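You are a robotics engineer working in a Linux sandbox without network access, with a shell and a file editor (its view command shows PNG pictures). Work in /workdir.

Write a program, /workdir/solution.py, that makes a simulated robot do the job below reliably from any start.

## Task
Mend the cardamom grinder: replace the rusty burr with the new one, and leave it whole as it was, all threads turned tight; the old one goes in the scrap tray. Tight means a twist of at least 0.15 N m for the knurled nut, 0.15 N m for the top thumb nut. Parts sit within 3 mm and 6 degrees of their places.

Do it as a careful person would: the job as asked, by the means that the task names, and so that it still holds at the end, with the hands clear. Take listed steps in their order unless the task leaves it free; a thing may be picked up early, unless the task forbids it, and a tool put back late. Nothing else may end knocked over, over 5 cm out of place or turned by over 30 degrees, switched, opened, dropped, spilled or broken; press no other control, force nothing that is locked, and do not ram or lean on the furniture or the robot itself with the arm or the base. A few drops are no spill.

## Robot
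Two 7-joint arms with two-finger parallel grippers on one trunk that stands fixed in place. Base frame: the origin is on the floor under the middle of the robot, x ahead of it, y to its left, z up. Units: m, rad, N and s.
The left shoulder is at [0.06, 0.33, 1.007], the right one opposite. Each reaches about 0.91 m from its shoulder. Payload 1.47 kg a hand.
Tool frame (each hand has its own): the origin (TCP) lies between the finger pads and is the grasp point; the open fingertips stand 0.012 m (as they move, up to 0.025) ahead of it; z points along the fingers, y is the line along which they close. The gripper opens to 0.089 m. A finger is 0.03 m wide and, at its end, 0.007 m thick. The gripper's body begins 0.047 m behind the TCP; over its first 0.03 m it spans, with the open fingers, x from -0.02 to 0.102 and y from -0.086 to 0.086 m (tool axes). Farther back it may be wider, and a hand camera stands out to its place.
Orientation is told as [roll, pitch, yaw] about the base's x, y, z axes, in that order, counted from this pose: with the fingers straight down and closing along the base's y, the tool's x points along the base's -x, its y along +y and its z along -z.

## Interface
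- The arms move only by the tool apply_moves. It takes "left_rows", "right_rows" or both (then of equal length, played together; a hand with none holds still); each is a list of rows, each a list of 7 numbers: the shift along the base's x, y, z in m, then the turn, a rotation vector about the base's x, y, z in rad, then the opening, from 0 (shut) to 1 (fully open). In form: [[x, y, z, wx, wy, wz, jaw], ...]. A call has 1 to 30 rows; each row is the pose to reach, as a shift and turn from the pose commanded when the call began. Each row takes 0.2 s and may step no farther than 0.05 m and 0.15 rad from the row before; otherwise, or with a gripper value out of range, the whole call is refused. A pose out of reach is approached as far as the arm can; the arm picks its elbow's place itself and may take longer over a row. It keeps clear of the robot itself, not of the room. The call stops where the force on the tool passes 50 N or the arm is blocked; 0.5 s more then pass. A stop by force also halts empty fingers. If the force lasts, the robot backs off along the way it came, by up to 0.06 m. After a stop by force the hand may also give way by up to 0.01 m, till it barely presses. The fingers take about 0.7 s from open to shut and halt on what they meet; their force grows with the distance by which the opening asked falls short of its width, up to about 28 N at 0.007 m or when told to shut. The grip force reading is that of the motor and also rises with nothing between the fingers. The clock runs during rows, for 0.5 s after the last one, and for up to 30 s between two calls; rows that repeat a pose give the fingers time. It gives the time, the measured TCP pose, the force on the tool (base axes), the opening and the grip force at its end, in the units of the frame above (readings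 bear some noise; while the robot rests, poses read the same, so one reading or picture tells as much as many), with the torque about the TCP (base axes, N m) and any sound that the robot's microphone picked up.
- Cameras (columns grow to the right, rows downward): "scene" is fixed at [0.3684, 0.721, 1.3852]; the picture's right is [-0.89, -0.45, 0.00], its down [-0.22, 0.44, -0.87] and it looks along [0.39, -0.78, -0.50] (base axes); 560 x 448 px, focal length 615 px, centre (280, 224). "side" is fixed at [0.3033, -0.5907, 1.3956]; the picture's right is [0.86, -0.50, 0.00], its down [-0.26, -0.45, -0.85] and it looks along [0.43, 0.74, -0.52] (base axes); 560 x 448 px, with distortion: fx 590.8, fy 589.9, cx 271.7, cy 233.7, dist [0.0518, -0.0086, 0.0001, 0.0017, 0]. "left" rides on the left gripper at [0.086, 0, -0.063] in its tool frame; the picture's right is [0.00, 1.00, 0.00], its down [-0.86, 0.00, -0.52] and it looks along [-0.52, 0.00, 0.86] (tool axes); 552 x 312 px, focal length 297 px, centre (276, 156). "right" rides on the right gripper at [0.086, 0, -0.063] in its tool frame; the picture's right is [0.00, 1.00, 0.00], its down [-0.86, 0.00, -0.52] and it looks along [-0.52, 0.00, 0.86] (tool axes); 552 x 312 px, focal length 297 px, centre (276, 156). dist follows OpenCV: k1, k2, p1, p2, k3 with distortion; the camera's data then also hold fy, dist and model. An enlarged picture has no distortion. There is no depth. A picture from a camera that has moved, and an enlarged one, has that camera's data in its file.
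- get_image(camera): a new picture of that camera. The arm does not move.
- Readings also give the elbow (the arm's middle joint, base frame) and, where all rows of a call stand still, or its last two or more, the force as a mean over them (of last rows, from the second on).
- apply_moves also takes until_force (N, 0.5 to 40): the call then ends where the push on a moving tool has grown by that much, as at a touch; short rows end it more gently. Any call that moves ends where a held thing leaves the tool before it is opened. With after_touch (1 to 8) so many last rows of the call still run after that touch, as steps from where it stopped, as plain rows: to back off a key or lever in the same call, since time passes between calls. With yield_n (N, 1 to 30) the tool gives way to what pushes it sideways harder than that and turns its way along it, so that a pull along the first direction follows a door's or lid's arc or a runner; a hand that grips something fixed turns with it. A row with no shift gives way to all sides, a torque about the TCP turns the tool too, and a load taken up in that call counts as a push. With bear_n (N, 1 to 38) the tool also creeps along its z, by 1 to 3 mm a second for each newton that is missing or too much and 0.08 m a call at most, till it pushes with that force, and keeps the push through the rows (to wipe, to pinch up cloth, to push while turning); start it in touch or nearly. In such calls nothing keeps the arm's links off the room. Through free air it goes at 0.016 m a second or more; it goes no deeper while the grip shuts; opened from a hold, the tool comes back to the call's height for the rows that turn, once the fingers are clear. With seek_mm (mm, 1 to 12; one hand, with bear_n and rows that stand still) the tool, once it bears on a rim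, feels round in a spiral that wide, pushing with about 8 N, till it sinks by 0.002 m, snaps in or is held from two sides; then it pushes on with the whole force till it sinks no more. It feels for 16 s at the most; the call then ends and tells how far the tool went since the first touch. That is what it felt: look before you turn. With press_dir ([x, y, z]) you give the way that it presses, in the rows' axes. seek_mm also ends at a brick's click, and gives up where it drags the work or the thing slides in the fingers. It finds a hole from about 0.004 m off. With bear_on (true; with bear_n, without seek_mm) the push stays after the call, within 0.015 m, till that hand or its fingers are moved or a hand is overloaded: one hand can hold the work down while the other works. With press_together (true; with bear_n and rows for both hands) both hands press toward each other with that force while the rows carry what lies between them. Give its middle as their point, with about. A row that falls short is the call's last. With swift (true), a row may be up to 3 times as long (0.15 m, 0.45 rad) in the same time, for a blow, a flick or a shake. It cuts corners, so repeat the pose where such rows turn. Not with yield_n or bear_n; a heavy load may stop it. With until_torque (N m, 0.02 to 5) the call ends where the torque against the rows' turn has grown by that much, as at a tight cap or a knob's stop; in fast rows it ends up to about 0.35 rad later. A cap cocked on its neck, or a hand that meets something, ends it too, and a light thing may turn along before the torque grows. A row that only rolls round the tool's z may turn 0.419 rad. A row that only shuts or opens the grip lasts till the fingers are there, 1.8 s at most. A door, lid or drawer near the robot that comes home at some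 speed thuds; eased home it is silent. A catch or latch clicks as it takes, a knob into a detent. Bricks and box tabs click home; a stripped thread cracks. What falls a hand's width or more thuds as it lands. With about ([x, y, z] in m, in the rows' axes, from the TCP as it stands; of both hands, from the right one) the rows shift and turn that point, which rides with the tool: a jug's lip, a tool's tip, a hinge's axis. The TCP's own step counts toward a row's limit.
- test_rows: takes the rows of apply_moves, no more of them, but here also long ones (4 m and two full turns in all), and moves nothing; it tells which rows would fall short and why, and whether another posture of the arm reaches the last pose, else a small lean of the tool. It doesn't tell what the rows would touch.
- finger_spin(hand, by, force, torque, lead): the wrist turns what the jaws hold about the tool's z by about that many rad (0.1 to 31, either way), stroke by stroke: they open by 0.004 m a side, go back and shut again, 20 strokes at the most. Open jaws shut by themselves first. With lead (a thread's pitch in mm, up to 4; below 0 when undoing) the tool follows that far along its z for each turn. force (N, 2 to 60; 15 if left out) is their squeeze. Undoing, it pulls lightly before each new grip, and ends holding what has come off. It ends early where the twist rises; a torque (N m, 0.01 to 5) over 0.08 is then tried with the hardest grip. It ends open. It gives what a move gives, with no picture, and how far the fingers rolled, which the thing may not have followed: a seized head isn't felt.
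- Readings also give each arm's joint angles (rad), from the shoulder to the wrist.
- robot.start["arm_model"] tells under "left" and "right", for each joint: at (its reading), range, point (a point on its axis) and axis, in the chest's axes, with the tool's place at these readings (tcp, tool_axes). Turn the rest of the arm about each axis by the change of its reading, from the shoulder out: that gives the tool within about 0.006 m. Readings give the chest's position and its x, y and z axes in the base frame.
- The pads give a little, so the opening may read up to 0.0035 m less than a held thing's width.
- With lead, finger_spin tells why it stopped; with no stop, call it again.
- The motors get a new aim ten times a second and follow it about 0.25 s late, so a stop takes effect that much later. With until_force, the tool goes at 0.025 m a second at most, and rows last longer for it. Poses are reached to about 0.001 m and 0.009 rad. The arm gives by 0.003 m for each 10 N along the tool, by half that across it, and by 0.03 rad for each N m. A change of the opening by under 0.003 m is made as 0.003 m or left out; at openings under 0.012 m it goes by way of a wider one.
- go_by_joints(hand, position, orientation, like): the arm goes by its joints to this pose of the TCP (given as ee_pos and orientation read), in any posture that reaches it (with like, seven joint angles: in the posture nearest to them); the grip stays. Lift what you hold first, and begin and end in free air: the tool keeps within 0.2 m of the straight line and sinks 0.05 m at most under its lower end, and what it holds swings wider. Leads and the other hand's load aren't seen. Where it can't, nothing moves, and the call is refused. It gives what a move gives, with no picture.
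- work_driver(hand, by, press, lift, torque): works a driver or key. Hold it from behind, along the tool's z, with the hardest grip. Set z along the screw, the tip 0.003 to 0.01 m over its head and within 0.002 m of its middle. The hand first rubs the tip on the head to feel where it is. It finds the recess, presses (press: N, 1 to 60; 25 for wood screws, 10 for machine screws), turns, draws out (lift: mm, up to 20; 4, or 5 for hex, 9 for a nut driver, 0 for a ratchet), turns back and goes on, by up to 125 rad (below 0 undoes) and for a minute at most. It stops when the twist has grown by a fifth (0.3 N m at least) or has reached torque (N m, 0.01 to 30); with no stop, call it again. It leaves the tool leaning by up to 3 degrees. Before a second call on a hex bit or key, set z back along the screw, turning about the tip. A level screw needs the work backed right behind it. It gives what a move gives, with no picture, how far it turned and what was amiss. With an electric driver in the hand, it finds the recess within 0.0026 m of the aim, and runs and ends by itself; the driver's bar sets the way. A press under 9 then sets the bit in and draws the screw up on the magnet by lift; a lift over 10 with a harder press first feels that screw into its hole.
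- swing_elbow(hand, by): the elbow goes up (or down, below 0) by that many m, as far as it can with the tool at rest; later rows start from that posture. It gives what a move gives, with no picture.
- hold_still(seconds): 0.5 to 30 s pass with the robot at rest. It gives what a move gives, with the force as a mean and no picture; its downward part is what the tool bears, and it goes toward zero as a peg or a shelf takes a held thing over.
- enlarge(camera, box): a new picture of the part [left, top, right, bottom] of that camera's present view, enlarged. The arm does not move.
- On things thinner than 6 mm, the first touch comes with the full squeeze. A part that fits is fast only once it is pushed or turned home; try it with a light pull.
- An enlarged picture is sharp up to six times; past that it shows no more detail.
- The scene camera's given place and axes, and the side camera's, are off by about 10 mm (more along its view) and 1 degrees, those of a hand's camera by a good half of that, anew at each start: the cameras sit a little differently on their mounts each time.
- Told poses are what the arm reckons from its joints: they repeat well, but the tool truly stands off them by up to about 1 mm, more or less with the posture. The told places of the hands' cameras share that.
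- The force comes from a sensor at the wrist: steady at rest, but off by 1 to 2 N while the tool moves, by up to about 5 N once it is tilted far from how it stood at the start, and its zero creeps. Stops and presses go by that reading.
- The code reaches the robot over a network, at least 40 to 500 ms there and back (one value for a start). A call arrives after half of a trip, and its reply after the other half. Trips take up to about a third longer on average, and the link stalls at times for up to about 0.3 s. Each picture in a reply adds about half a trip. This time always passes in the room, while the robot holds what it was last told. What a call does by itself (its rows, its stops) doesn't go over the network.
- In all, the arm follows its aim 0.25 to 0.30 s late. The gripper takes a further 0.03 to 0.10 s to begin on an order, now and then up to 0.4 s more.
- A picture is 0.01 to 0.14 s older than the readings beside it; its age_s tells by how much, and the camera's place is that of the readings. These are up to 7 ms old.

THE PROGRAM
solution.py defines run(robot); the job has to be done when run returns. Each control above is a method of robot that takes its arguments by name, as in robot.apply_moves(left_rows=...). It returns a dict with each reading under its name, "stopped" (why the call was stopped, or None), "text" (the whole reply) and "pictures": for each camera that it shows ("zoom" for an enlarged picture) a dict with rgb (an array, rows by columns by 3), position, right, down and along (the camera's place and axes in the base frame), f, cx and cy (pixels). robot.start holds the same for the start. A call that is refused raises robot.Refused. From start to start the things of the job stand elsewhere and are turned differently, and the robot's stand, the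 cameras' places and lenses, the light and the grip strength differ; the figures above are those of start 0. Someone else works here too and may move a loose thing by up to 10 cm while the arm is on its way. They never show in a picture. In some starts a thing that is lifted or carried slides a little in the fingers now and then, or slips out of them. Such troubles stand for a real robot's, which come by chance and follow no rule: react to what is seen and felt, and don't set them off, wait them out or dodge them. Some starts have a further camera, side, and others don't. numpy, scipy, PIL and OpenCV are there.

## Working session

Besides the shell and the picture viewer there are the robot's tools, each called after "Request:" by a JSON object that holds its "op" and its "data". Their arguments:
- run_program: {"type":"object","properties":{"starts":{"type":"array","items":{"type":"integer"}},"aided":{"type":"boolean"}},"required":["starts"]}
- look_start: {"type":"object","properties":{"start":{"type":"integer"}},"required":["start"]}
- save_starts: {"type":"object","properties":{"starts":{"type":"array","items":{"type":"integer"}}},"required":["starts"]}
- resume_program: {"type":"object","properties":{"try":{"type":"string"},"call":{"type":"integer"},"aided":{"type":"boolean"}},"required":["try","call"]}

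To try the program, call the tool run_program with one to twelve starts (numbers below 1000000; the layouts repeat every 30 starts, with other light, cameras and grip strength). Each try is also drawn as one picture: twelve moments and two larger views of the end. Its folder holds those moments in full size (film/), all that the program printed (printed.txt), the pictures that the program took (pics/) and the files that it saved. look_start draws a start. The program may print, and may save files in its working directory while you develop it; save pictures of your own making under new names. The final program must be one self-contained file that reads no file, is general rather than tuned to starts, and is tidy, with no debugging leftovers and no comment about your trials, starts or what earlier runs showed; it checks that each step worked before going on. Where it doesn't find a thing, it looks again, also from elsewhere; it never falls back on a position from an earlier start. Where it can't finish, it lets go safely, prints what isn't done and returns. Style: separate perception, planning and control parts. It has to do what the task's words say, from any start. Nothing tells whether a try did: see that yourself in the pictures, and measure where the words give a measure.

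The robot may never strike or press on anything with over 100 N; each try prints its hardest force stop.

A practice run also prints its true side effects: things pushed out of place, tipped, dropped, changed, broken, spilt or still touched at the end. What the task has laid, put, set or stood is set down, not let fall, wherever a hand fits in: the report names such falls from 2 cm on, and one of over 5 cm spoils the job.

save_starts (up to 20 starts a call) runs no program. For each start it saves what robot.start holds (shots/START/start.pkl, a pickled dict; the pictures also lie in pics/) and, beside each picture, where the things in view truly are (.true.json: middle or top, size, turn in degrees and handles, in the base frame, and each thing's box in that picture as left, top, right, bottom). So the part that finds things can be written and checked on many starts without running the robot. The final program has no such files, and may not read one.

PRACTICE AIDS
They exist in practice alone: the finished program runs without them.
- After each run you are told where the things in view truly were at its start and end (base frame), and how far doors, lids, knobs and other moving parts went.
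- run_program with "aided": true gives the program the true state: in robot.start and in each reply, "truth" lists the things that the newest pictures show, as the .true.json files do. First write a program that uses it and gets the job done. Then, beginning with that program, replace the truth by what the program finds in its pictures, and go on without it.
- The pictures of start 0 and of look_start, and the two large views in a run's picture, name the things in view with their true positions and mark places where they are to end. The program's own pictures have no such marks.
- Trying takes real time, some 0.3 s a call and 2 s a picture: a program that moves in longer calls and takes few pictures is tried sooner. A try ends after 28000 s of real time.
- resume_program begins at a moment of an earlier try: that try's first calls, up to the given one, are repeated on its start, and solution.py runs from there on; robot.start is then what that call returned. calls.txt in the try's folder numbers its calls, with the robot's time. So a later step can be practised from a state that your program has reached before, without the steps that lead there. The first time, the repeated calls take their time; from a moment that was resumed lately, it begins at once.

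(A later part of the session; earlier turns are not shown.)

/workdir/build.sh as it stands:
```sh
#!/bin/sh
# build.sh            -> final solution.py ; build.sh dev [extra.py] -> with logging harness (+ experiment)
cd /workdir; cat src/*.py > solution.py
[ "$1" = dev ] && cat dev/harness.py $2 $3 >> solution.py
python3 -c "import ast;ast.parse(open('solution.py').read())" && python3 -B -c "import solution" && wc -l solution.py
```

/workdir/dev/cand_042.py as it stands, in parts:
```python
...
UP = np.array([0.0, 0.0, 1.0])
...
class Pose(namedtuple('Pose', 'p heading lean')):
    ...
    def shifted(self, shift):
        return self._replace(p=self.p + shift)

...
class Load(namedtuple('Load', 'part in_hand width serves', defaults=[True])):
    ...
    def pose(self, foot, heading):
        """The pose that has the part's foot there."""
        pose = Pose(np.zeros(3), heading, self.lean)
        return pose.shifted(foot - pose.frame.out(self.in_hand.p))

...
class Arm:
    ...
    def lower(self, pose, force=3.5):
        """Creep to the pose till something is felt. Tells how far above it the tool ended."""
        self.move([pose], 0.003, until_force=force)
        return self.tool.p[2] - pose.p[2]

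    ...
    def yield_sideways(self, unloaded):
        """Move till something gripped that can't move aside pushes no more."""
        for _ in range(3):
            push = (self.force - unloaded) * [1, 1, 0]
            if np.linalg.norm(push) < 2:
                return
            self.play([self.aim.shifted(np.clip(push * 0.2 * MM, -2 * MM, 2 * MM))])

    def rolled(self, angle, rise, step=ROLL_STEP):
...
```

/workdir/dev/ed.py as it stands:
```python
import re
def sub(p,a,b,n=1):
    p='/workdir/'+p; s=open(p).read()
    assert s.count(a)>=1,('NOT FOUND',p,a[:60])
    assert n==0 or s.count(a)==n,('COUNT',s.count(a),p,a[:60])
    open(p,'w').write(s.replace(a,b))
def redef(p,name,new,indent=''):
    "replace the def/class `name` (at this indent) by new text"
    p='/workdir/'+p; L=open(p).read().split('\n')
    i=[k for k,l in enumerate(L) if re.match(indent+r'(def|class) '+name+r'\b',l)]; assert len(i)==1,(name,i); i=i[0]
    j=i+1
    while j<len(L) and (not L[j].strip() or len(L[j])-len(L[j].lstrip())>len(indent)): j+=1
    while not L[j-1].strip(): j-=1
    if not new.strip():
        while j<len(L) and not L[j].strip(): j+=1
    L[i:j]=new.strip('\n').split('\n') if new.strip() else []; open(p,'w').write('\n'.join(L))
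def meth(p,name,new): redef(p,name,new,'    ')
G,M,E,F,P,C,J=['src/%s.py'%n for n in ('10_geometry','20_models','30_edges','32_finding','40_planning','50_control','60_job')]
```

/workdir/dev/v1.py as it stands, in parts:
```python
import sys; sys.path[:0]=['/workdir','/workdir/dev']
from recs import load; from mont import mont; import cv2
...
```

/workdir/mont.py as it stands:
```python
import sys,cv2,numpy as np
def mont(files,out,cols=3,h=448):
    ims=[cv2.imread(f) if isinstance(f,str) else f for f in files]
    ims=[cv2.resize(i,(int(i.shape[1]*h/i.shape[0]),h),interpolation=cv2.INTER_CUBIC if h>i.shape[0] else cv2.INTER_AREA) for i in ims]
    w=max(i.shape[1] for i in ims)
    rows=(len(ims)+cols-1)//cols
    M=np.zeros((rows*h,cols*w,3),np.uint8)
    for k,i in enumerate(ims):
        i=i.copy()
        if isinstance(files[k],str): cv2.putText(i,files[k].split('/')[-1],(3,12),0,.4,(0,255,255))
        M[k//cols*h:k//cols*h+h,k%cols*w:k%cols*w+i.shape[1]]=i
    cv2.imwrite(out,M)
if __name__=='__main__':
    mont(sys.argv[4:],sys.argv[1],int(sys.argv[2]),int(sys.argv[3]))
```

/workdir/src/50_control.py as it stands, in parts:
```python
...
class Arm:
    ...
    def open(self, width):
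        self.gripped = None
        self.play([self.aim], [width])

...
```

View /workdir/m.png

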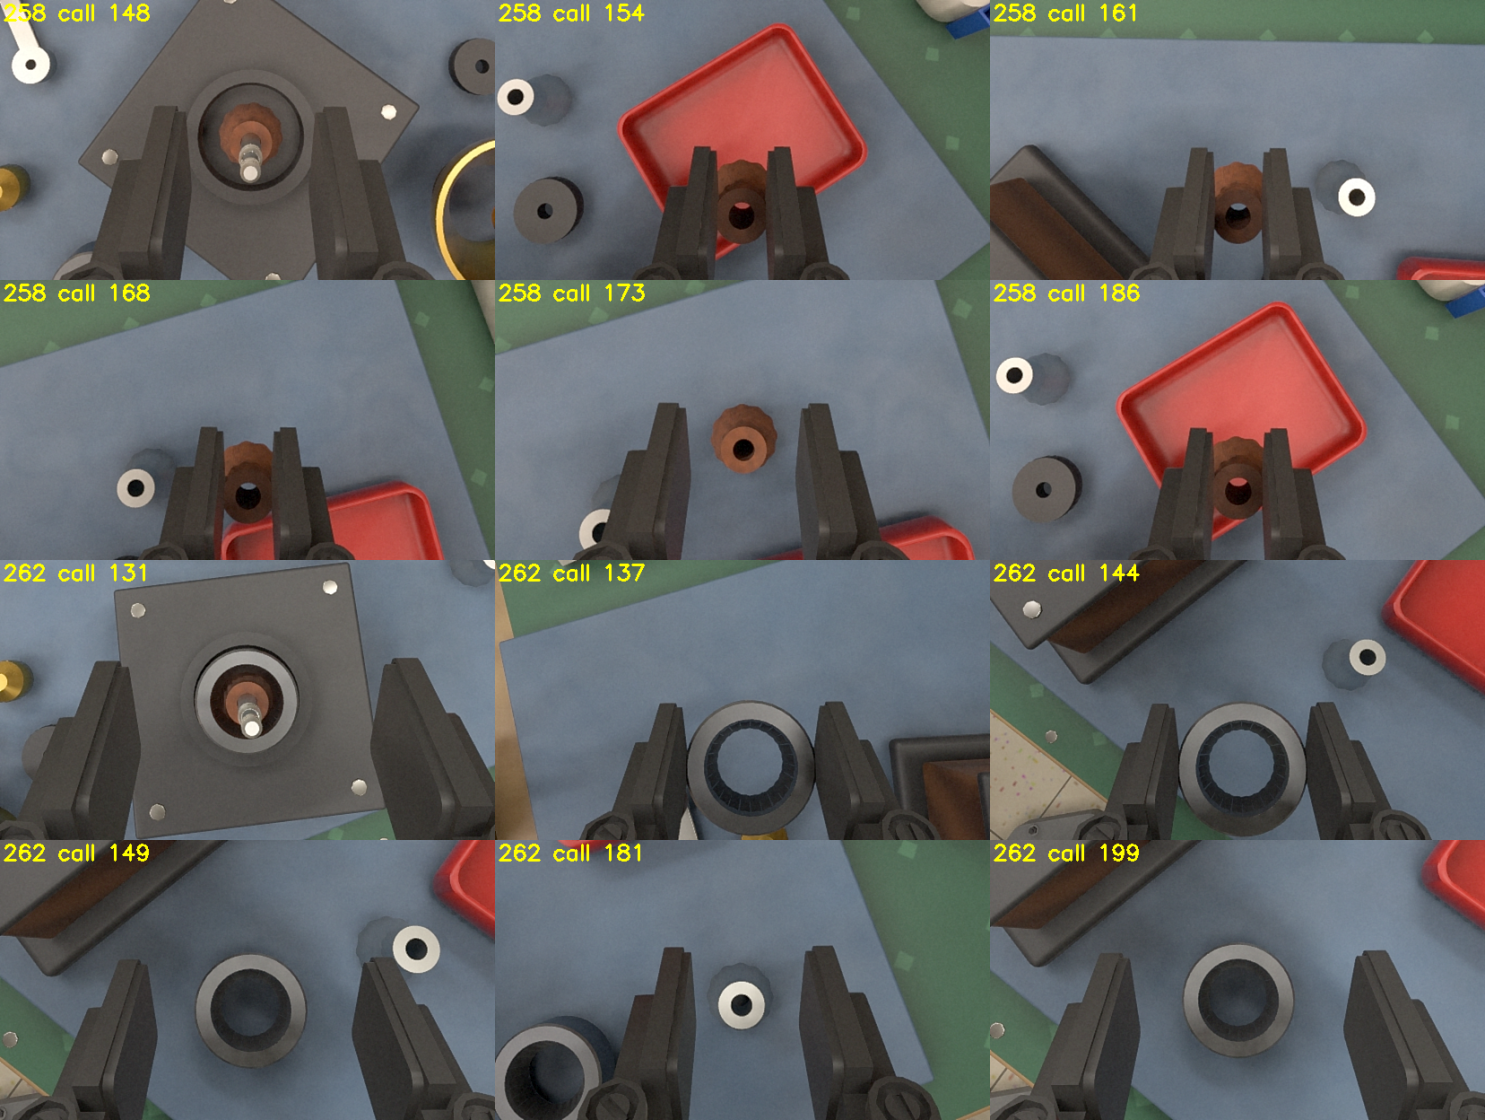

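```bash
cd /workdir && cat > solution.py <<'EOF'
def run(robot):
    s = robot.start
    print({k: s[k] for k in ('time', 'left_ee_pos', 'left_orientation', 'left_force', 'left_grip_width', 'stopped') if k in s})
    r = robot.get_image(camera='left')
    for t in r.get('truth', []):
        if any(w in t['name'] for w in ('burr', 'ring', 'crank', 'nut')):
            print(t['name'], t.get('centre'), t.get('tilt'))
EOF
```

```text
(no output)
```

Request:
{"op": "resume_program", "data": {"try": "runs/042_start258", "call": 158, "aided": true}}

```text
start 258: the program ran to its end; ended at 357 s after 1 calls; force stops 0; side effects: cm burr old is still touched; picture: runs/044_start258/film.png
truly, at the start (base frame, m): cardamom grinder body middle [0.708, 0.252, 0.82], turned -133.0 degrees; new burr middle [0.778, 0.08, 0.752], turned -34.0 degrees; grinding ring middle [0.708, 0.252, 0.816], turned -133.0 degrees; grinder hopper middle [0.708, 0.252, 0.842], turned -133.0 degrees; grinder crank middle [0.679, 0.243, 0.896], turned -163.0 degrees; knurled nut middle [0.708, 0.252, 0.876], turned -133.0 degrees; top thumb nut middle [0.708, 0.252, 0.903], turned -133.0 degrees; rusty burr middle [0.708, 0.252, 0.82], turned -133.0 degrees; scrap top [0.693, -0.001, 0.741], turned -4.0 degrees
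truly, at the end (base frame, m): cardamom grinder body middle [0.708, 0.252, 0.82], turned -133.0 degrees; new burr middle [0.778, 0.08, 0.752], turned -34.0 degrees; grinding ring middle [0.627, 0.35, 0.748], turned -128.0 degrees; grinder hopper middle [0.645, 0.121, 0.766], turned 162.0 degrees; grinder crank middle [0.786, 0.388, 0.752], turned 19.0 degrees; knurled nut middle [0.724, 0.109, 0.742], turned -27.0 degrees; top thumb nut middle [0.688, 0.399, 0.747], turned 13.0 degrees; rusty burr middle [0.693, 0.0, 0.757], turned -149.0 degrees; scrap top [0.693, -0.001, 0.741], turned -4.0 degrees; scrap tray middle [0.693, -0.001, 0.748], turned -4.0 degrees; blue work board middle [0.715, 0.18, 0.731], turned -91.0 degrees; linen tray middle [0.822, -0.258, 0.745], turned -90.0 degrees; drying towel middle [0.873, -0.237, 0.758], its own corners [[0.771, -0.317, 0.744], [0.831, -0.242, 0.731], [0.955, -0.287, 0.754], [0.847, -0.117, 0.773]], 22% lying open; dry tag middle [0.61, -0.318, 0.767], turned 0.0 degrees; tag block middle [0.61, -0.338, 0.735], turned -90.0 degrees; clean tag middle [0.61, -0.358, 0.767], turned 0.0 degrees
{'time': 356.3, 'left_ee_pos': [0.6911, 0.0014, 0.7931], 'left_orientation': [-0.004, 0.648, 2.512], 'left_force': [0.2, -0.2, -0.3], 'left_grip_width': 0.0167, 'stopped': "stopped in row 3 (left hand): the force on the tool changed by as much as was asked; the commanded pose now lies on the row's line, as far along as the tool got"}
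new burr [0.778, 0.08, 0.752] 0
grinding ring [0.627, 0.35, 0.748] 0
grinder crank [0.786, 0.388, 0.752] 0
knurled nut [0.724, 0.109, 0.742] 0
top thumb nut [0.688, 0.399, 0.747] 0
rusty burr [0.693, 0.0, 0.757] 0
```

Request:
{"op": "resume_program", "data": {"try": "runs/042_start262", "call": 141, "aided": true}}

```text
start 262: the program ran to its end; ended at 282 s after 1 calls; force stops 0; side effects: cm ring is still touched; picture: runs/045_start262/film.png
truly, at the start (base frame, m): cardamom grinder body middle [0.669, 0.088, 0.82], turned -105.0 degrees; new burr middle [0.685, -0.076, 0.752], turned -169.0 degrees; grinding ring middle [0.669, 0.088, 0.816], turned -105.0 degrees; grinder hopper middle [0.669, 0.088, 0.842], turned -105.0 degrees; grinder crank middle [0.647, 0.067, 0.896], turned -135.0 degrees; knurled nut middle [0.669, 0.088, 0.876], turned -105.0 degrees; top thumb nut middle [0.669, 0.088, 0.903], turned -105.0 degrees; rusty burr middle [0.669, 0.088, 0.82], turned -105.0 degrees; scrap top [0.77, -0.12, 0.741], turned -92.0 degrees
truly, at the end (base frame, m): cardamom grinder body middle [0.669, 0.088, 0.82], turned -105.0 degrees; new burr middle [0.685, -0.076, 0.752], turned -169.0 degrees; grinding ring middle [0.795, 0.208, 0.748], turned -101.0 degrees; grinder hopper middle [0.638, 0.271, 0.766], turned -1.0 degrees; grinder crank middle [0.728, 0.26, 0.752], turned 0.0 degrees; knurled nut middle [0.676, 0.21, 0.742], turned 167.0 degrees; top thumb nut middle [0.727, 0.22, 0.747], turned 61.0 degrees; rusty burr middle [0.669, 0.088, 0.82], turned -105.0 degrees; scrap top [0.77, -0.12, 0.741], turned -92.0 degrees; blue work board middle [0.721, 0.072, 0.731], turned -92.0 degrees; carrier stem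 middle [0.795, 0.4, 0.82], turned -90.0 degrees; stem block middle [0.795, 0.4, 0.745], turned -90.0 degrees; small tea glass middle [0.7, 0.405, 0.764], turned -90.0 degrees; carrying ring middle [0.883, 0.403, 0.751], turned -90.0 degrees; grinder leaflet middle [1.036, 0.091, 0.858], turned -84.0 degrees; small tea glass middle [0.61, 0.405, 0.764], turned -90.0 degrees
{'time': 281.8, 'left_ee_pos': [0.7913, 0.211, 0.7765], 'left_orientation': [0.0, 0.683, 2.829], 'left_force': [0.4, -0.2, 0.3], 'left_grip_width': 0.0456, 'stopped': "stopped in row 3 (left hand): the force on the tool changed by as much as was asked; the commanded pose now lies on the row's line, as far along as the tool got"}
new burr [0.685, -0.076, 0.752] 0
grinding ring [0.795, 0.208, 0.748] 0
grinder crank [0.728, 0.26, 0.752] 0
knurled nut [0.676, 0.21, 0.742] 0
top thumb nut [0.727, 0.22, 0.747] 0
rusty burr [0.669, 0.088, 0.82] 0
carrying ring [0.883, 0.403, 0.751] 0
```

Request:
{"op": "resume_program", "data": {"try": "runs/042_start262", "call": 184, "aided": true}}

```text
start 262: the program ran to its end; ended at 339 s after 1 calls; force stops 0; side effects: cm burr is still touched; picture: runs/046_start262/film.png
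truly, at the start (base frame, m): cardamom grinder body middle [0.669, 0.088, 0.82], turned -105.0 degrees; new burr middle [0.685, -0.076, 0.752], turned -169.0 degrees; grinding ring middle [0.669, 0.088, 0.816], turned -105.0 degrees; grinder hopper middle [0.669, 0.088, 0.842], turned -105.0 degrees; grinder crank middle [0.647, 0.067, 0.896], turned -135.0 degrees; knurled nut middle [0.669, 0.088, 0.876], turned -105.0 degrees; top thumb nut middle [0.669, 0.088, 0.903], turned -105.0 degrees; rusty burr middle [0.669, 0.088, 0.82], turned -105.0 degrees; scrap top [0.77, -0.12, 0.741], turned -92.0 degrees
truly, at the end (base frame, m): cardamom grinder body middle [0.669, 0.088, 0.82], turned -105.0 degrees; new burr middle [0.629, -0.124, 0.753], turned -176.0 degrees; grinding ring middle [0.628, -0.037, 0.748], turned -47.0 degrees; grinder hopper middle [0.638, 0.271, 0.766], turned -1.0 degrees; grinder crank middle [0.728, 0.26, 0.752], turned 0.0 degrees; knurled nut middle [0.676, 0.21, 0.742], turned 167.0 degrees; top thumb nut middle [0.727, 0.22, 0.747], turned 61.0 degrees; rusty burr middle [0.77, -0.118, 0.756], turned -119.0 degrees; scrap top [0.77, -0.12, 0.741], turned -92.0 degrees; scrap tray middle [0.77, -0.12, 0.748], turned -92.0 degrees; blue work board middle [0.721, 0.072, 0.731], turned -92.0 degrees; dry tag middle [0.61, -0.418, 0.767], turned 0.0 degrees; linen tray middle [0.822, -0.358, 0.745], turned -90.0 degrees; tag block middle [0.61, -0.438, 0.735], turned -90.0 degrees; drying towel middle [0.873, -0.337, 0.758], its own corners [[0.771, -0.417, 0.744], [0.831, -0.343, 0.731], [0.955, -0.387, 0.754], [0.847, -0.217, 0.773]], 22% lying open; clean tag middle [0.61, -0.458, 0.767], turned 0.0 degrees
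{'time': 339.1, 'left_ee_pos': [0.6254, -0.1209, 0.7866], 'left_orientation': [0.004, 0.662, 2.786], 'left_force': [0.5, -0.2, 0.0], 'left_grip_width': 0.0168, 'stopped': None}
new burr [0.629, -0.124, 0.753] 0
grinding ring [0.628, -0.037, 0.748] 0
grinder crank [0.728, 0.26, 0.752] 0
knurled nut [0.676, 0.21, 0.742] 0
top thumb nut [0.727, 0.22, 0.747] 0
rusty burr [0.77, -0.118, 0.756] 0
```

```bash
cd /workdir && cat > /tmp/e2.py <<'EOF'
import sys; sys.path.insert(0,'/workdir/dev')
from ed import *
sub(J,"""        for _ in range(3):
            if arm.lower(pose.shifted(-UP * 0.005), 2.5) < 0.008:
                break
        else:
            arm.move""","""        for _ in range(3):
            early = arm.lower(pose.shifted(-UP * 0.005), 2.5) - 0.005
            if early < 0.003:
                break
        if early > 0.008:  # more than it can have slid in the fingers
            arm.move""")
EOF
python3 /tmp/e2.py && ./build.sh && awk 'length>100' solution.py | wc -l && diff dev/cand_042.py solution.py; cp solution.py dev/cand_047.py
```

```text
2235 solution.py
0
1916c1916,1917
<             if arm.lower(pose.shifted(-UP * 0.005), 2.5) < 0.008:
---
>             early = arm.lower(pose.shifted(-UP * 0.005), 2.5) - 0.005
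>             if early < 0.003:
1918c1919
<         else:
---
>         if early > 0.008:  # more than it can have slid in the fingers
```

Request:
{"op": "run_program", "data": {"starts": [264,265,266,267,268,269,270,271,272,273,274,275]}}

```text
start 264: the program ran to its end; ended at 710 s after 359 calls; force stops 0; side effects: none; picture: runs/047_start264/film.png
truly, at the start (base frame, m): cardamom grinder body middle [0.626, 0.118, 0.82], turned -67.0 degrees; new burr middle [0.612, -0.025, 0.752], turned 31.0 degrees; grinding ring middle [0.626, 0.118, 0.816], turned -67.0 degrees; grinder hopper middle [0.626, 0.118, 0.842], turned -67.0 degrees; grinder crank middle [0.623, 0.088, 0.896], turned -97.0 degrees; knurled nut middle [0.626, 0.118, 0.876], turned -67.0 degrees; top thumb nut middle [0.626, 0.118, 0.903], turned -67.0 degrees; rusty burr middle [0.626, 0.118, 0.82], turned -67.0 degrees; scrap top [0.711, -0.072, 0.741], turned -87.0 degrees
truly, at the end (base frame, m): cardamom grinder body middle [0.626, 0.119, 0.82], turned -67.0 degrees; new burr middle [0.625, 0.119, 0.82], turned 63.0 degrees; grinding ring middle [0.625, 0.119, 0.816], turned -68.0 degrees; grinder hopper middle [0.625, 0.119, 0.842], turned -66.0 degrees; grinder crank middle [0.623, 0.089, 0.896], turned -96.0 degrees; knurled nut middle [0.626, 0.119, 0.876], turned 76.0 degrees; top thumb nut middle [0.626, 0.119, 0.903], turned 79.0 degrees; rusty burr middle [0.712, -0.069, 0.756], turned -82.0 degrees; scrap top [0.711, -0.072, 0.741], turned -87.0 degrees; clean tag middle [0.56, -0.408, 0.767], turned 0.0 degrees; dry tag middle [0.56, -0.368, 0.767], turned 0.0 degrees; tag block middle [0.56, -0.388, 0.735], turned -90.0 degrees
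The knurled nut is tight: 0.51 N m.
The thumb nut is tight: 0.29 N m.
The grinder is mended.

start 265: the program ran to its end; ended at 775 s after 345 calls; force stops 0; side effects: none; picture: runs/047_start265/film.png
truly, at the start (base frame, m): cardamom grinder body middle [0.634, 0.064, 0.82], turned -70.0 degrees; new burr middle [0.561, -0.129, 0.752], turned -140.0 degrees; grinding ring middle [0.634, 0.064, 0.816], turned -70.0 degrees; grinder hopper middle [0.634, 0.064, 0.842], turned -70.0 degrees; grinder crank middle [0.628, 0.034, 0.896], turned -100.0 degrees; knurled nut middle [0.634, 0.064, 0.876], turned -70.0 degrees; top thumb nut middle [0.634, 0.064, 0.903], turned -70.0 degrees; rusty burr middle [0.634, 0.064, 0.82], turned -70.0 degrees; scrap top [0.652, -0.127, 0.741], turned -90.0 degrees; small tea glass middle [0.56, 0.405, 0.764], turned -90.0 degrees; small tea glass middle [0.65, 0.405, 0.764], turned -90.0 degrees; blue work board middle [0.654, 0.05, 0.731], turned -92.0 degrees; small tea glass middle [0.56, 0.49, 0.764], turned -90.0 degrees
truly, at the end (base frame, m): cardamom grinder body middle [0.634, 0.064, 0.82], turned -70.0 degrees; new burr middle [0.634, 0.064, 0.82], turned -138.0 degrees; grinding ring middle [0.634, 0.064, 0.816], turned -70.0 degrees; grinder hopper middle [0.634, 0.064, 0.842], turned -71.0 degrees; grinder crank middle [0.629, 0.034, 0.896], turned -101.0 degrees; knurled nut middle [0.634, 0.064, 0.876], turned 71.0 degrees; top thumb nut middle [0.634, 0.064, 0.903], turned 72.0 degrees; rusty burr middle [0.651, -0.127, 0.756], turned -81.0 degrees; scrap top [0.652, -0.127, 0.741], turned -90.0 degrees; clean tag middle [0.56, -0.458, 0.767], turned 0.0 degrees; dry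 tag middle [0.56, -0.418, 0.767], turned 0.0 degrees; tag block middle [0.56, -0.438, 0.735], turned -90.0 degrees
The knurled nut is tight: 0.60 N m.
The thumb nut is tight: 0.23 N m.
The grinder is mended.

start 266: the program ran to its end; ended at 689 s after 360 calls; force stops 0; side effects: none; picture: runs/047_start266/film.png
truly, at the start (base frame, m): cardamom grinder body middle [0.614, 0.129, 0.82], turned -108.0 degrees; new burr middle [0.563, 0.011, 0.752], turned 84.0 degrees; grinding ring middle [0.614, 0.129, 0.816], turned -108.0 degrees; grinder hopper middle [0.614, 0.129, 0.842], turned -108.0 degrees; grinder crank middle [0.592, 0.109, 0.896], turned -138.0 degrees; knurled nut middle [0.614, 0.129, 0.876], turned -108.0 degrees; top thumb nut middle [0.614, 0.129, 0.903], turned -108.0 degrees; rusty burr middle [0.614, 0.129, 0.82], turned -108.0 degrees; scrap top [0.66, -0.032, 0.741], turned -90.0 degrees; small tea glass middle [0.56, 0.455, 0.764], turned -90.0 degrees
truly, at the end (base frame, m): cardamom grinder body middle [0.614, 0.129, 0.82], turned -109.0 degrees; new burr middle [0.614, 0.129, 0.82], turned 72.0 degrees; grinding ring middle [0.614, 0.129, 0.816], turned -108.0 degrees; grinder hopper middle [0.614, 0.129, 0.842], turned -109.0 degrees; grinder crank middle [0.592, 0.108, 0.896], turned -137.0 degrees; knurled nut middle [0.614, 0.129, 0.876], turned 26.0 degrees; top thumb nut middle [0.614, 0.129, 0.903], turned 48.0 degrees; rusty burr middle [0.661, -0.033, 0.756], turned -123.0 degrees; scrap top [0.66, -0.032, 0.741], turned -90.0 degrees; clean tag middle [0.56, -0.408, 0.767], turned 0.0 degrees; dry tag middle [0.56, -0.368, 0.767], turned 0.0 degrees; tag block middle [0.56,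 -0.388, 0.735], turned -90.0 degrees
The knurled nut is tight: 0.54 N m.
The thumb nut is tight: 0.24 N m.
The grinder is mended.

start 267: the program ran to its end; ended at 804 s after 395 calls; force stops 0; side effects: none; picture: runs/047_start267/film.png
truly, at the start (base frame, m): cardamom grinder body middle [0.617, 0.099, 0.82], turned -90.0 degrees; new burr middle [0.755, 0.089, 0.752], turned 164.0 degrees; grinding ring middle [0.617, 0.099, 0.816], turned -90.0 degrees; grinder hopper middle [0.617, 0.099, 0.842], turned -90.0 degrees; grinder crank middle [0.602, 0.073, 0.896], turned -120.0 degrees; knurled nut middle [0.617, 0.099, 0.876], turned -90.0 degrees; top thumb nut middle [0.617, 0.099, 0.903], turned -90.0 degrees; rusty burr middle [0.617, 0.099, 0.82], turned -90.0 degrees; scrap top [0.693, -0.083, 0.741], turned -93.0 degrees
truly, at the end (base frame, m): cardamom grinder body middle [0.617, 0.099, 0.82], turned -91.0 degrees; new burr middle [0.617, 0.098, 0.82], turned 148.0 degrees; grinding ring middle [0.617, 0.099, 0.816], turned -92.0 degrees; grinder hopper middle [0.617, 0.098, 0.842], turned -90.0 degrees; grinder crank middle [0.601, 0.073, 0.896], turned -122.0 degrees; knurled nut middle [0.617, 0.099, 0.876], turned 66.0 degrees; top thumb nut middle [0.617, 0.099, 0.903], turned 64.0 degrees; rusty burr middle [0.694, -0.082, 0.756], turned -104.0 degrees; scrap top [0.693, -0.083, 0.741], turned -93.0 degrees; clean tag middle [0.56, -0.408, 0.767], turned 0.0 degrees; dry tag middle [0.56, -0.368, 0.767], turned 0.0 degrees; tag block middle [0.56, -0.388, 0.735], turned -90.0 degrees
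Trouble with the new burr: the jaws did not close on it.
The knurled nut is tight: 0.59 N m.
The thumb nut is tight: 0.24 N m.
The grinder is mended.

start 268: the program ran to its end; ended at 676 s after 352 calls; force stops 0; side effects: none; picture: runs/047_start268/film.png
truly, at the start (base frame, m): cardamom grinder body middle [0.619, 0.122, 0.82], turned -105.0 degrees; new burr middle [0.718, 0.0, 0.752], turned -16.0 degrees; grinding ring middle [0.619, 0.122, 0.816], turned -105.0 degrees; grinder hopper middle [0.619, 0.122, 0.842], turned -105.0 degrees; grinder crank middle [0.598, 0.1, 0.896], turned -135.0 degrees; knurled nut middle [0.619, 0.122, 0.876], turned -105.0 degrees; top thumb nut middle [0.619, 0.122, 0.903], turned -105.0 degrees; rusty burr middle [0.619, 0.122, 0.82], turned -105.0 degrees; scrap top [0.705, -0.085, 0.741], turned -90.0 degrees; small tea glass middle [0.56, 0.455, 0.764], turned -90.0 degrees; blue work board middle [0.65, 0.105, 0.731], turned -90.0 degrees
truly, at the end (base frame, m): cardamom grinder body middle [0.621, 0.121, 0.82], turned -106.0 degrees; new burr middle [0.621, 0.121, 0.82], turned -12.0 degrees; grinding ring middle [0.62, 0.121, 0.816], turned -107.0 degrees; grinder hopper middle [0.621, 0.121, 0.842], turned -106.0 degrees; grinder crank middle [0.599, 0.1, 0.896], turned -136.0 degrees; knurled nut middle [0.621, 0.121, 0.876], turned 15.0 degrees; top thumb nut middle [0.621, 0.121, 0.903], turned 27.0 degrees; rusty burr middle [0.707, -0.083, 0.756], turned -120.0 degrees; scrap top [0.705, -0.085, 0.741], turned -90.0 degrees; clean tag middle [0.56, -0.408, 0.767], turned 0.0 degrees; dry tag middle [0.56, -0.368, 0.767], turned 0.0 degrees; tag block middle [0.56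, -0.388, 0.735], turned -90.0 degrees
The knurled nut is tight: 0.60 N m.
The thumb nut is tight: 0.26 N m.
The grinder is mended.

start 269: the program ran to its end; ended at 710 s after 355 calls; force stops 0; side effects: none; picture: runs/047_start269/film.png
truly, at the start (base frame, m): cardamom grinder body middle [0.681, 0.168, 0.82], turned -117.0 degrees; new burr middle [0.632, -0.006, 0.752], turned -91.0 degrees; grinding ring middle [0.681, 0.168, 0.816], turned -117.0 degrees; grinder hopper middle [0.681, 0.168, 0.842], turned -117.0 degrees; grinder crank middle [0.656, 0.151, 0.896], turned -147.0 degrees; knurled nut middle [0.681, 0.168, 0.876], turned -117.0 degrees; top thumb nut middle [0.681, 0.168, 0.903], turned -117.0 degrees; rusty burr middle [0.681, 0.168, 0.82], turned -117.0 degrees; scrap top [0.713, -0.047, 0.741], turned -171.0 degrees
truly, at the end (base frame, m): cardamom grinder body middle [0.681, 0.168, 0.82], turned -117.0 degrees; new burr middle [0.681, 0.168, 0.82], turned -82.0 degrees; grinding ring middle [0.681, 0.168, 0.816], turned -118.0 degrees; grinder hopper middle [0.681, 0.168, 0.842], turned -117.0 degrees; grinder crank middle [0.656, 0.151, 0.896], turned -146.0 degrees; knurled nut middle [0.681, 0.168, 0.876], turned 23.0 degrees; top thumb nut middle [0.681, 0.168, 0.903], turned 33.0 degrees; rusty burr middle [0.713, -0.046, 0.756], turned -140.0 degrees; scrap top [0.713, -0.047, 0.741], turned -171.0 degrees; dry tag middle [0.61, -0.368, 0.767], turned 0.0 degrees; clean tag middle [0.61, -0.408, 0.767], turned 0.0 degrees; tag block middle [0.61, -0.388, 0.735], turned -90.0 degrees
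The knurled nut is tight: 0.49 N m.
The thumb nut is tight: 0.26 N m.
The grinder is mended.

start 270: the program ran to its end; ended at 744 s after 371 calls; force stops 0; side effects: none; picture: runs/047_start270/film.png
truly, at the start (base frame, m): cardamom grinder body middle [0.728, 0.137, 0.82], turned -128.0 degrees; new burr middle [0.618, -0.097, 0.752], turned 57.0 degrees; grinding ring middle [0.728, 0.137, 0.816], turned -128.0 degrees; grinder hopper middle [0.728, 0.137, 0.842], turned -128.0 degrees; grinder crank middle [0.699, 0.125, 0.896], turned -158.0 degrees; knurled nut middle [0.728, 0.137, 0.876], turned -128.0 degrees; top thumb nut middle [0.728, 0.137, 0.903], turned -128.0 degrees; rusty burr middle [0.728, 0.137, 0.82], turned -128.0 degrees; scrap top [0.726, -0.079, 0.741], turned -114.0 degrees
truly, at the end (base frame, m): cardamom grinder body middle [0.728, 0.137, 0.82], turned -128.0 degrees; new burr middle [0.728, 0.137, 0.82], turned 64.0 degrees; grinding ring middle [0.728, 0.137, 0.816], turned -125.0 degrees; grinder hopper middle [0.728, 0.137, 0.842], turned -128.0 degrees; grinder crank middle [0.699, 0.127, 0.896], turned -161.0 degrees; knurled nut middle [0.728, 0.137, 0.876], turned 79.0 degrees; top thumb nut middle [0.728, 0.137, 0.903], turned 75.0 degrees; rusty burr middle [0.724, -0.077, 0.756], turned -149.0 degrees; scrap top [0.726, -0.078, 0.741], turned -114.0 degrees; dry tag middle [0.61, -0.418, 0.767], turned 0.0 degrees; clean tag middle [0.61, -0.458, 0.767], turned 0.0 degrees; tag block middle [0.61, -0.438, 0.735], turned -90.0 degrees
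Trouble with the knurled nut: it left the fingers.
The knurled nut is tight: 0.57 N m.
The thumb nut is tight: 0.23 N m.
The grinder is mended.

start 271: the program ran to its end; ended at 837 s after 391 calls; force stops 0; side effects: none; picture: runs/047_start271/film.png
truly, at the start (base frame, m): cardamom grinder body middle [0.663, 0.095, 0.82], turned -60.0 degrees; new burr middle [0.791, 0.07, 0.752], turned 70.0 degrees; grinding ring middle [0.663, 0.095, 0.816], turned -60.0 degrees; grinder hopper middle [0.663, 0.095, 0.842], turned -60.0 degrees; grinder crank middle [0.663, 0.065, 0.896], turned -90.0 degrees; knurled nut middle [0.663, 0.095, 0.876], turned -60.0 degrees; top thumb nut middle [0.663, 0.095, 0.903], turned -60.0 degrees; rusty burr middle [0.663, 0.095, 0.82], turned -60.0 degrees; scrap top [0.711, -0.111, 0.741], turned -100.0 degrees
truly, at the end (base frame, m): cardamom grinder body middle [0.665, 0.095, 0.82], turned -60.0 degrees; new burr middle [0.665, 0.095, 0.82], turned 79.0 degrees; grinding ring middle [0.666, 0.096, 0.816], turned -60.0 degrees; grinder hopper middle [0.666, 0.095, 0.842], turned -60.0 degrees; grinder crank middle [0.666, 0.065, 0.896], turned -89.0 degrees; knurled nut middle [0.665, 0.095, 0.876], turned 89.0 degrees; top thumb nut middle [0.665, 0.095, 0.903], turned 90.0 degrees; rusty burr middle [0.711, -0.108, 0.756], turned -60.0 degrees; scrap top [0.711, -0.111, 0.741], turned -100.0 degrees; clean tag middle [0.61, -0.458, 0.767], turned 0.0 degrees; dry tag middle [0.61, -0.418, 0.767], turned 0.0 degrees
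Trouble with the new burr: it left the fingers.
The knurled nut is tight: 0.59 N m.
The thumb nut is tight: 0.24 N m.
The grinder is mended.

start 272: the program ran to its end; ended at 723 s after 356 calls; force stops 0; side effects: none; picture: runs/047_start272/film.png
truly, at the start (base frame, m): cardamom grinder body middle [0.674, 0.117, 0.82], turned -129.0 degrees; new burr middle [0.701, -0.029, 0.752], turned 98.0 degrees; grinding ring middle [0.674, 0.117, 0.816], turned -129.0 degrees; grinder hopper middle [0.674, 0.117, 0.842], turned -129.0 degrees; grinder crank middle [0.646, 0.107, 0.896], turned -159.0 degrees; knurled nut middle [0.674, 0.117, 0.876], turned -129.0 degrees; top thumb nut middle [0.674, 0.117, 0.903], turned -129.0 degrees; rusty burr middle [0.674, 0.117, 0.82], turned -129.0 degrees; scrap top [0.675, -0.12, 0.741], turned -91.0 degrees
truly, at the end (base frame, m): cardamom grinder body middle [0.677, 0.117, 0.82], turned -130.0 degrees; new burr middle [0.676, 0.117, 0.82], turned 118.0 degrees; grinding ring middle [0.677, 0.117, 0.816], turned -128.0 degrees; grinder hopper middle [0.677, 0.117, 0.842], turned -130.0 degrees; grinder crank middle [0.648, 0.108, 0.896], turned -163.0 degrees; knurled nut middle [0.677, 0.117, 0.876], turned 77.0 degrees; top thumb nut middle [0.677, 0.117, 0.903], turned 24.0 degrees; rusty burr middle [0.677, -0.116, 0.756], turned -147.0 degrees; scrap top [0.676, -0.12, 0.741], turned -91.0 degrees; clean tag middle [0.61, -0.458, 0.767], turned 0.0 degrees; dry tag middle [0.61, -0.418, 0.767], turned 0.0 degrees; tag block middle [0.61, -0.438, 0.735], turned -90.0 degrees
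The knurled nut is tight: 0.60 N m.
The thumb nut is tight: 0.24 N m.
The grinder is mended.

start 273: the program ran to its end; ended at 654 s after 346 calls; force stops 0; side effects: none; picture: runs/047_start273/film.png
truly, at the start (base frame, m): cardamom grinder body middle [0.689, 0.197, 0.82], turned -70.0 degrees; new burr middle [0.557, 0.048, 0.752], turned 41.0 degrees; grinding ring middle [0.689, 0.197, 0.816], turned -70.0 degrees; grinder hopper middle [0.689, 0.197, 0.842], turned -70.0 degrees; grinder crank middle [0.684, 0.167, 0.896], turned -100.0 degrees; knurled nut middle [0.689, 0.197, 0.876], turned -70.0 degrees; top thumb nut middle [0.689, 0.197, 0.903], turned -70.0 degrees; rusty burr middle [0.689, 0.197, 0.82], turned -70.0 degrees; scrap top [0.691, 0.031, 0.741], turned -94.0 degrees; small tea glass middle [0.56, 0.455, 0.764], turned -90.0 degrees
truly, at the end (base frame, m): cardamom grinder body middle [0.69, 0.197, 0.82], turned -70.0 degrees; new burr middle [0.69, 0.196, 0.82], turned 54.0 degrees; grinding ring middle [0.69, 0.197, 0.816], turned -69.0 degrees; grinder hopper middle [0.69, 0.196, 0.842], turned -70.0 degrees; grinder crank middle [0.684, 0.167, 0.896], turned -101.0 degrees; knurled nut middle [0.69, 0.197, 0.876], turned 129.0 degrees; top thumb nut middle [0.69, 0.197, 0.903], turned 86.0 degrees; rusty burr middle [0.693, 0.031, 0.756], turned -86.0 degrees; scrap top [0.691, 0.031, 0.741], turned -94.0 degrees; clean tag middle [0.56, -0.408, 0.767], turned 0.0 degrees; dry tag middle [0.56, -0.368, 0.767], turned 0.0 degrees; tag block middle [0.56, -0.388, 0.735], turned -90.0 degrees
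The knurled nut is tight: 0.61 N m.
The thumb nut is tight: 0.24 N m.
The grinder is mended.

start 274: the program ran to its end; ended at 757 s after 374 calls; force stops 0; side effects: none; picture: runs/047_start274/film.png
truly, at the start (base frame, m): cardamom grinder body middle [0.683, 0.136, 0.82], turned -106.0 degrees; new burr middle [0.805, 0.158, 0.752], turned 53.0 degrees; grinding ring middle [0.683, 0.136, 0.816], turned -106.0 degrees; grinder hopper middle [0.683, 0.136, 0.842], turned -106.0 degrees; grinder crank middle [0.661, 0.115, 0.896], turned -136.0 degrees; knurled nut middle [0.683, 0.136, 0.876], turned -106.0 degrees; top thumb nut middle [0.683, 0.136, 0.903], turned -106.0 degrees; rusty burr middle [0.683, 0.136, 0.82], turned -106.0 degrees; scrap top [0.721, -0.054, 0.741], turned -106.0 degrees; small tea glass middle [0.61, 0.455, 0.764], turned -90.0 degrees; small tea glass middle [0.61, 0.54, 0.764], turned -90.0 degrees; small tea glass middle [0.7, 0.455, 0.764], turned -90.0 degrees
truly, at the end (base frame, m): cardamom grinder body middle [0.686, 0.137, 0.82], turned -107.0 degrees; new burr middle [0.686, 0.137, 0.82], turned 59.0 degrees; grinding ring middle [0.686, 0.137, 0.816], turned -106.0 degrees; grinder hopper middle [0.686, 0.137, 0.842], turned -107.0 degrees; grinder crank middle [0.665, 0.115, 0.896], turned -135.0 degrees; knurled nut middle [0.686, 0.137, 0.876], turned 79.0 degrees; top thumb nut middle [0.686, 0.137, 0.903], turned 38.0 degrees; rusty burr middle [0.722, -0.051, 0.756], turned -123.0 degrees; scrap top [0.722, -0.054, 0.741], turned -106.0 degrees; clean tag middle [0.61, -0.408, 0.767], turned 0.0 degrees; dry tag middle [0.61, -0.368, 0.767], turned 0.0 degrees; tag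 block middle [0.61, -0.388, 0.735], turned -90.0 degrees
The knurled nut is tight: 0.57 N m.
The thumb nut is tight: 0.25 N m.
The grinder is mended.

start 275: the program ran to its end; ended at 734 s after 364 calls; force stops 0; side effects: none; picture: runs/047_start275/film.png
truly, at the start (base frame, m): cardamom grinder body middle [0.714, 0.099, 0.82], turned -75.0 degrees; new burr middle [0.579, -0.016, 0.752], turned 69.0 degrees; grinding ring middle [0.714, 0.099, 0.816], turned -75.0 degrees; grinder hopper middle [0.714, 0.099, 0.842], turned -75.0 degrees; grinder crank middle [0.706, 0.069, 0.896], turned -105.0 degrees; knurled nut middle [0.714, 0.099, 0.876], turned -75.0 degrees; top thumb nut middle [0.714, 0.099, 0.903], turned -75.0 degrees; rusty burr middle [0.714, 0.099, 0.82], turned -75.0 degrees; scrap top [0.605, -0.137, 0.741], turned -164.0 degrees; scrap tray middle [0.605, -0.137, 0.748], turned -164.0 degrees
truly, at the end (base frame, m): cardamom grinder body middle [0.714, 0.101, 0.82], turned -76.0 degrees; new burr middle [0.714, 0.101, 0.82], turned 74.0 degrees; grinding ring middle [0.715, 0.101, 0.816], turned -74.0 degrees; grinder hopper middle [0.714, 0.1, 0.842], turned -76.0 degrees; grinder crank middle [0.707, 0.071, 0.896], turned -105.0 degrees; knurled nut middle [0.714, 0.101, 0.876], turned 120.0 degrees; top thumb nut middle [0.714, 0.101, 0.903], turned 129.0 degrees; rusty burr middle [0.606, -0.132, 0.756], turned -95.0 degrees; scrap top [0.605, -0.137, 0.741], turned -164.0 degrees; dry tag middle [0.56, -0.468, 0.767], turned 0.0 degrees; clean tag middle [0.56, -0.508, 0.767], turned 0.0 degrees; tag block middle [0.56, -0.488, 0.735], turned -90.0 degrees
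The knurled nut is tight: 0.62 N m.
Trouble with the thumb nut: it left the fingers.
The thumb nut is tight: 0.23 N m.
The grinder is mended.
```

```bash
cd /workdir && cmp solution.py runs/047_start275/solution.py && echo "same as tested"
grep -nE '\bopen\(|pickle|truth|np\.load|imread|imwrite|TODO|debug|start [0-9]|trial' solution.py | grep -vE 'arm\.open|self\.open|def open'; grep -n 'print(' solution.py; grep -n '  # ' solution.py | grep -v '# ----'
python3 - <<'EOF'
import ast,re,collections
src=open('/workdir/solution.py').read(); t=ast.parse(src)
names=[n.name for n in ast.walk(t) if isinstance(n,(ast.FunctionDef,ast.ClassDef))]
names+=[x.id for n in t.body if isinstance(n,ast.Assign) for tg in n.targets for x in ast.walk(tg) if isinstance(x,ast.Name)]
c=collections.Counter(re.findall(r'\w+',src)); print('unused:',[n for n in set(names) if c[n]<2 and not n.startswith('__')])
import sys; sys.path.insert(0,'/workdir')
from mont import mont; import cv2,glob
ims=[]
for s in range(264,276):
    f=sorted(glob.glob(f'/workdir/runs/047_start{s}/film/*'))
    if s==264: print([x.split('/')[-1] for x in f])
    im=cv2.imread(f'/workdir/runs/047_start{s}/film.png')[600:1000,70:570].copy()
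    last=[x for x in f if 'end' not in x and 'final' not in x]
    im=cv2.imread(last[-1]) if last else im
    cv2.putText(im,str(s),(3,24),0,.9,(0,255,255),2); ims.append(im)
mont(ims,'/workdir/m.png',4,330)
EOF
```

```text
same as tested
2065:        print(f'The {nut.name} is tight: {twist:.2f} N m.')
2181:                print(f'Trouble with the {part.name}: {trouble}.')
2184:                print(f'The {part.name} is out of sight or out of reach.')
2233:            print(f'Stopped: {reason}.')
2235:    print('Not done: ' + ', '.join(undone) + '.' if undone else 'The grinder is mended.')
1736:                frame.p[2] = part.seat  # seen from straight above, its height hardly shows
1919:        if early > 0.008:  # more than it can have slid in the fingers
unused: []
['00_0s.png', '01_27s.png', '02_60s.png', '03_93s.png', '04_127s.png', '05_166s.png', '06_231s.png', '07_287s.png', '08_360s.png', '09_445s.png', '10_587s.png', '11_710s.png']
```

View /workdir/m.png

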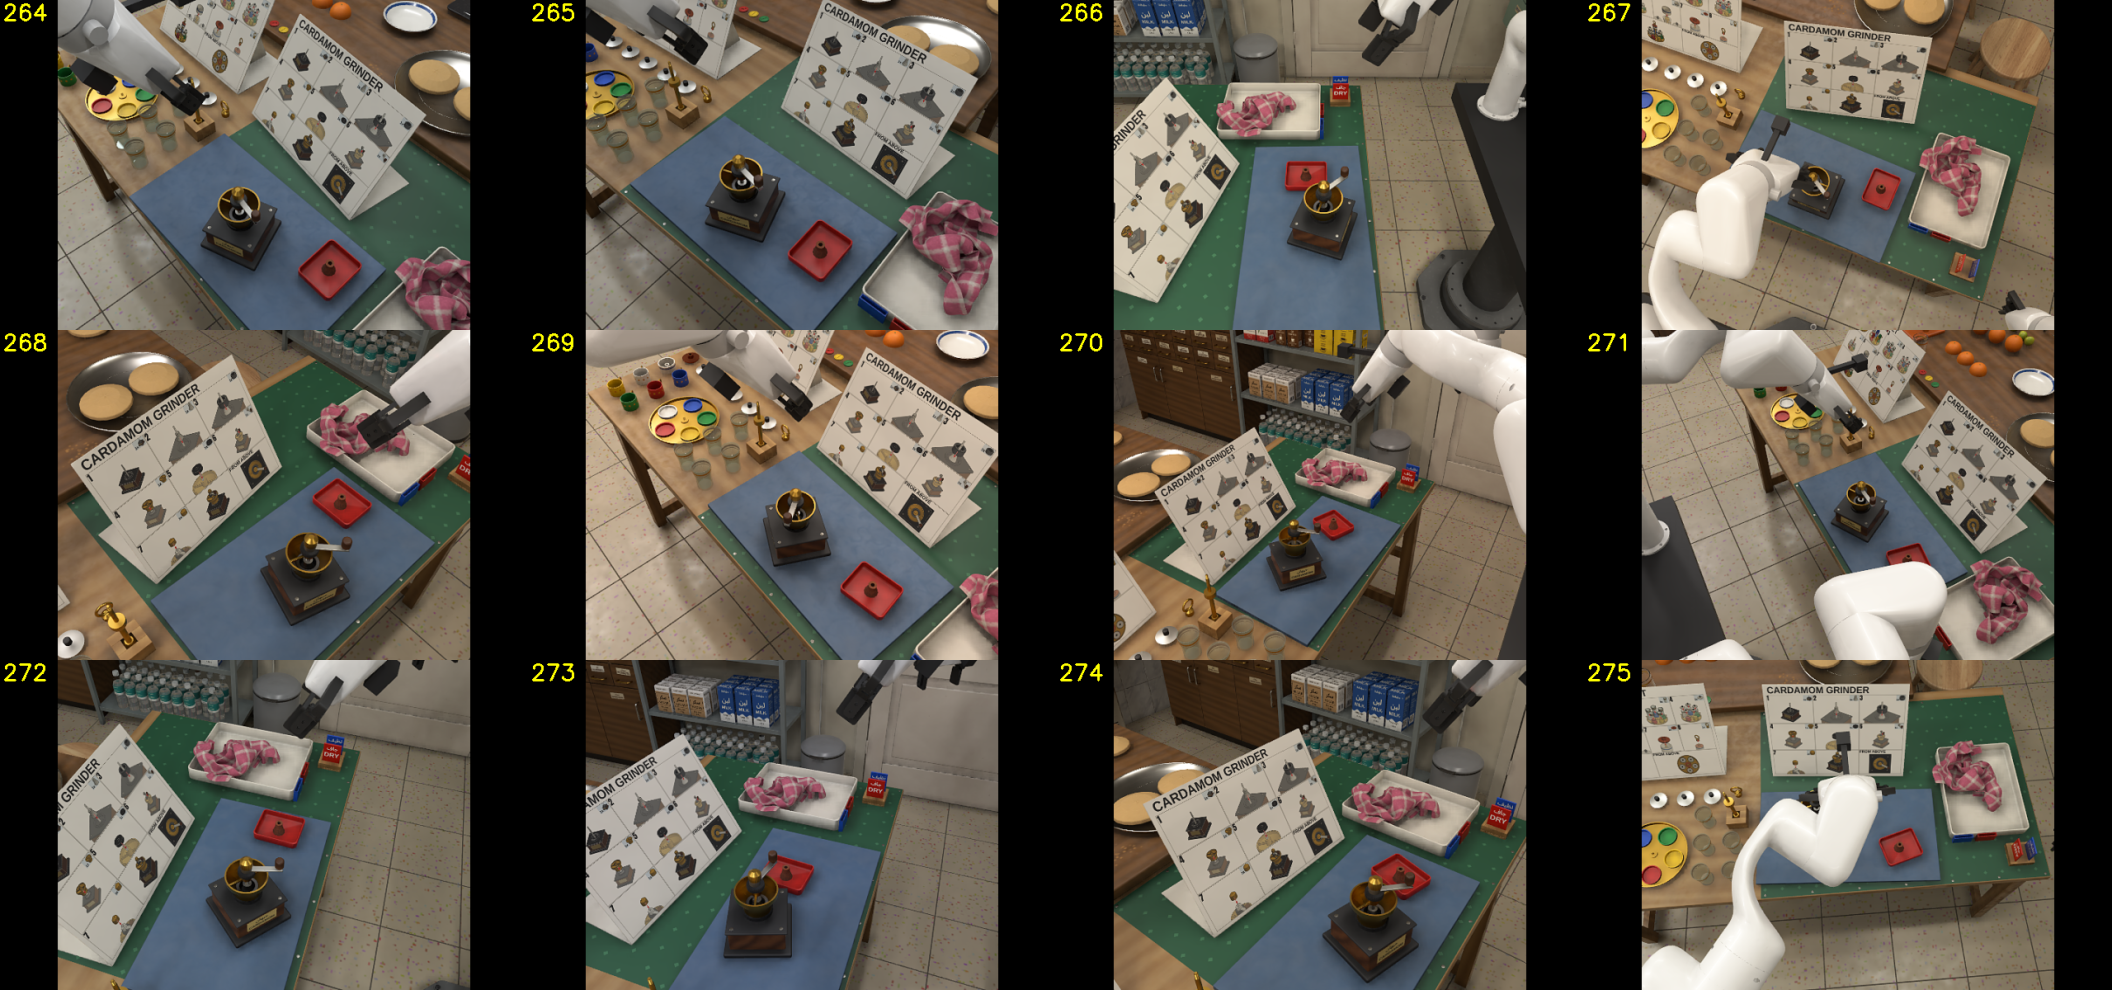

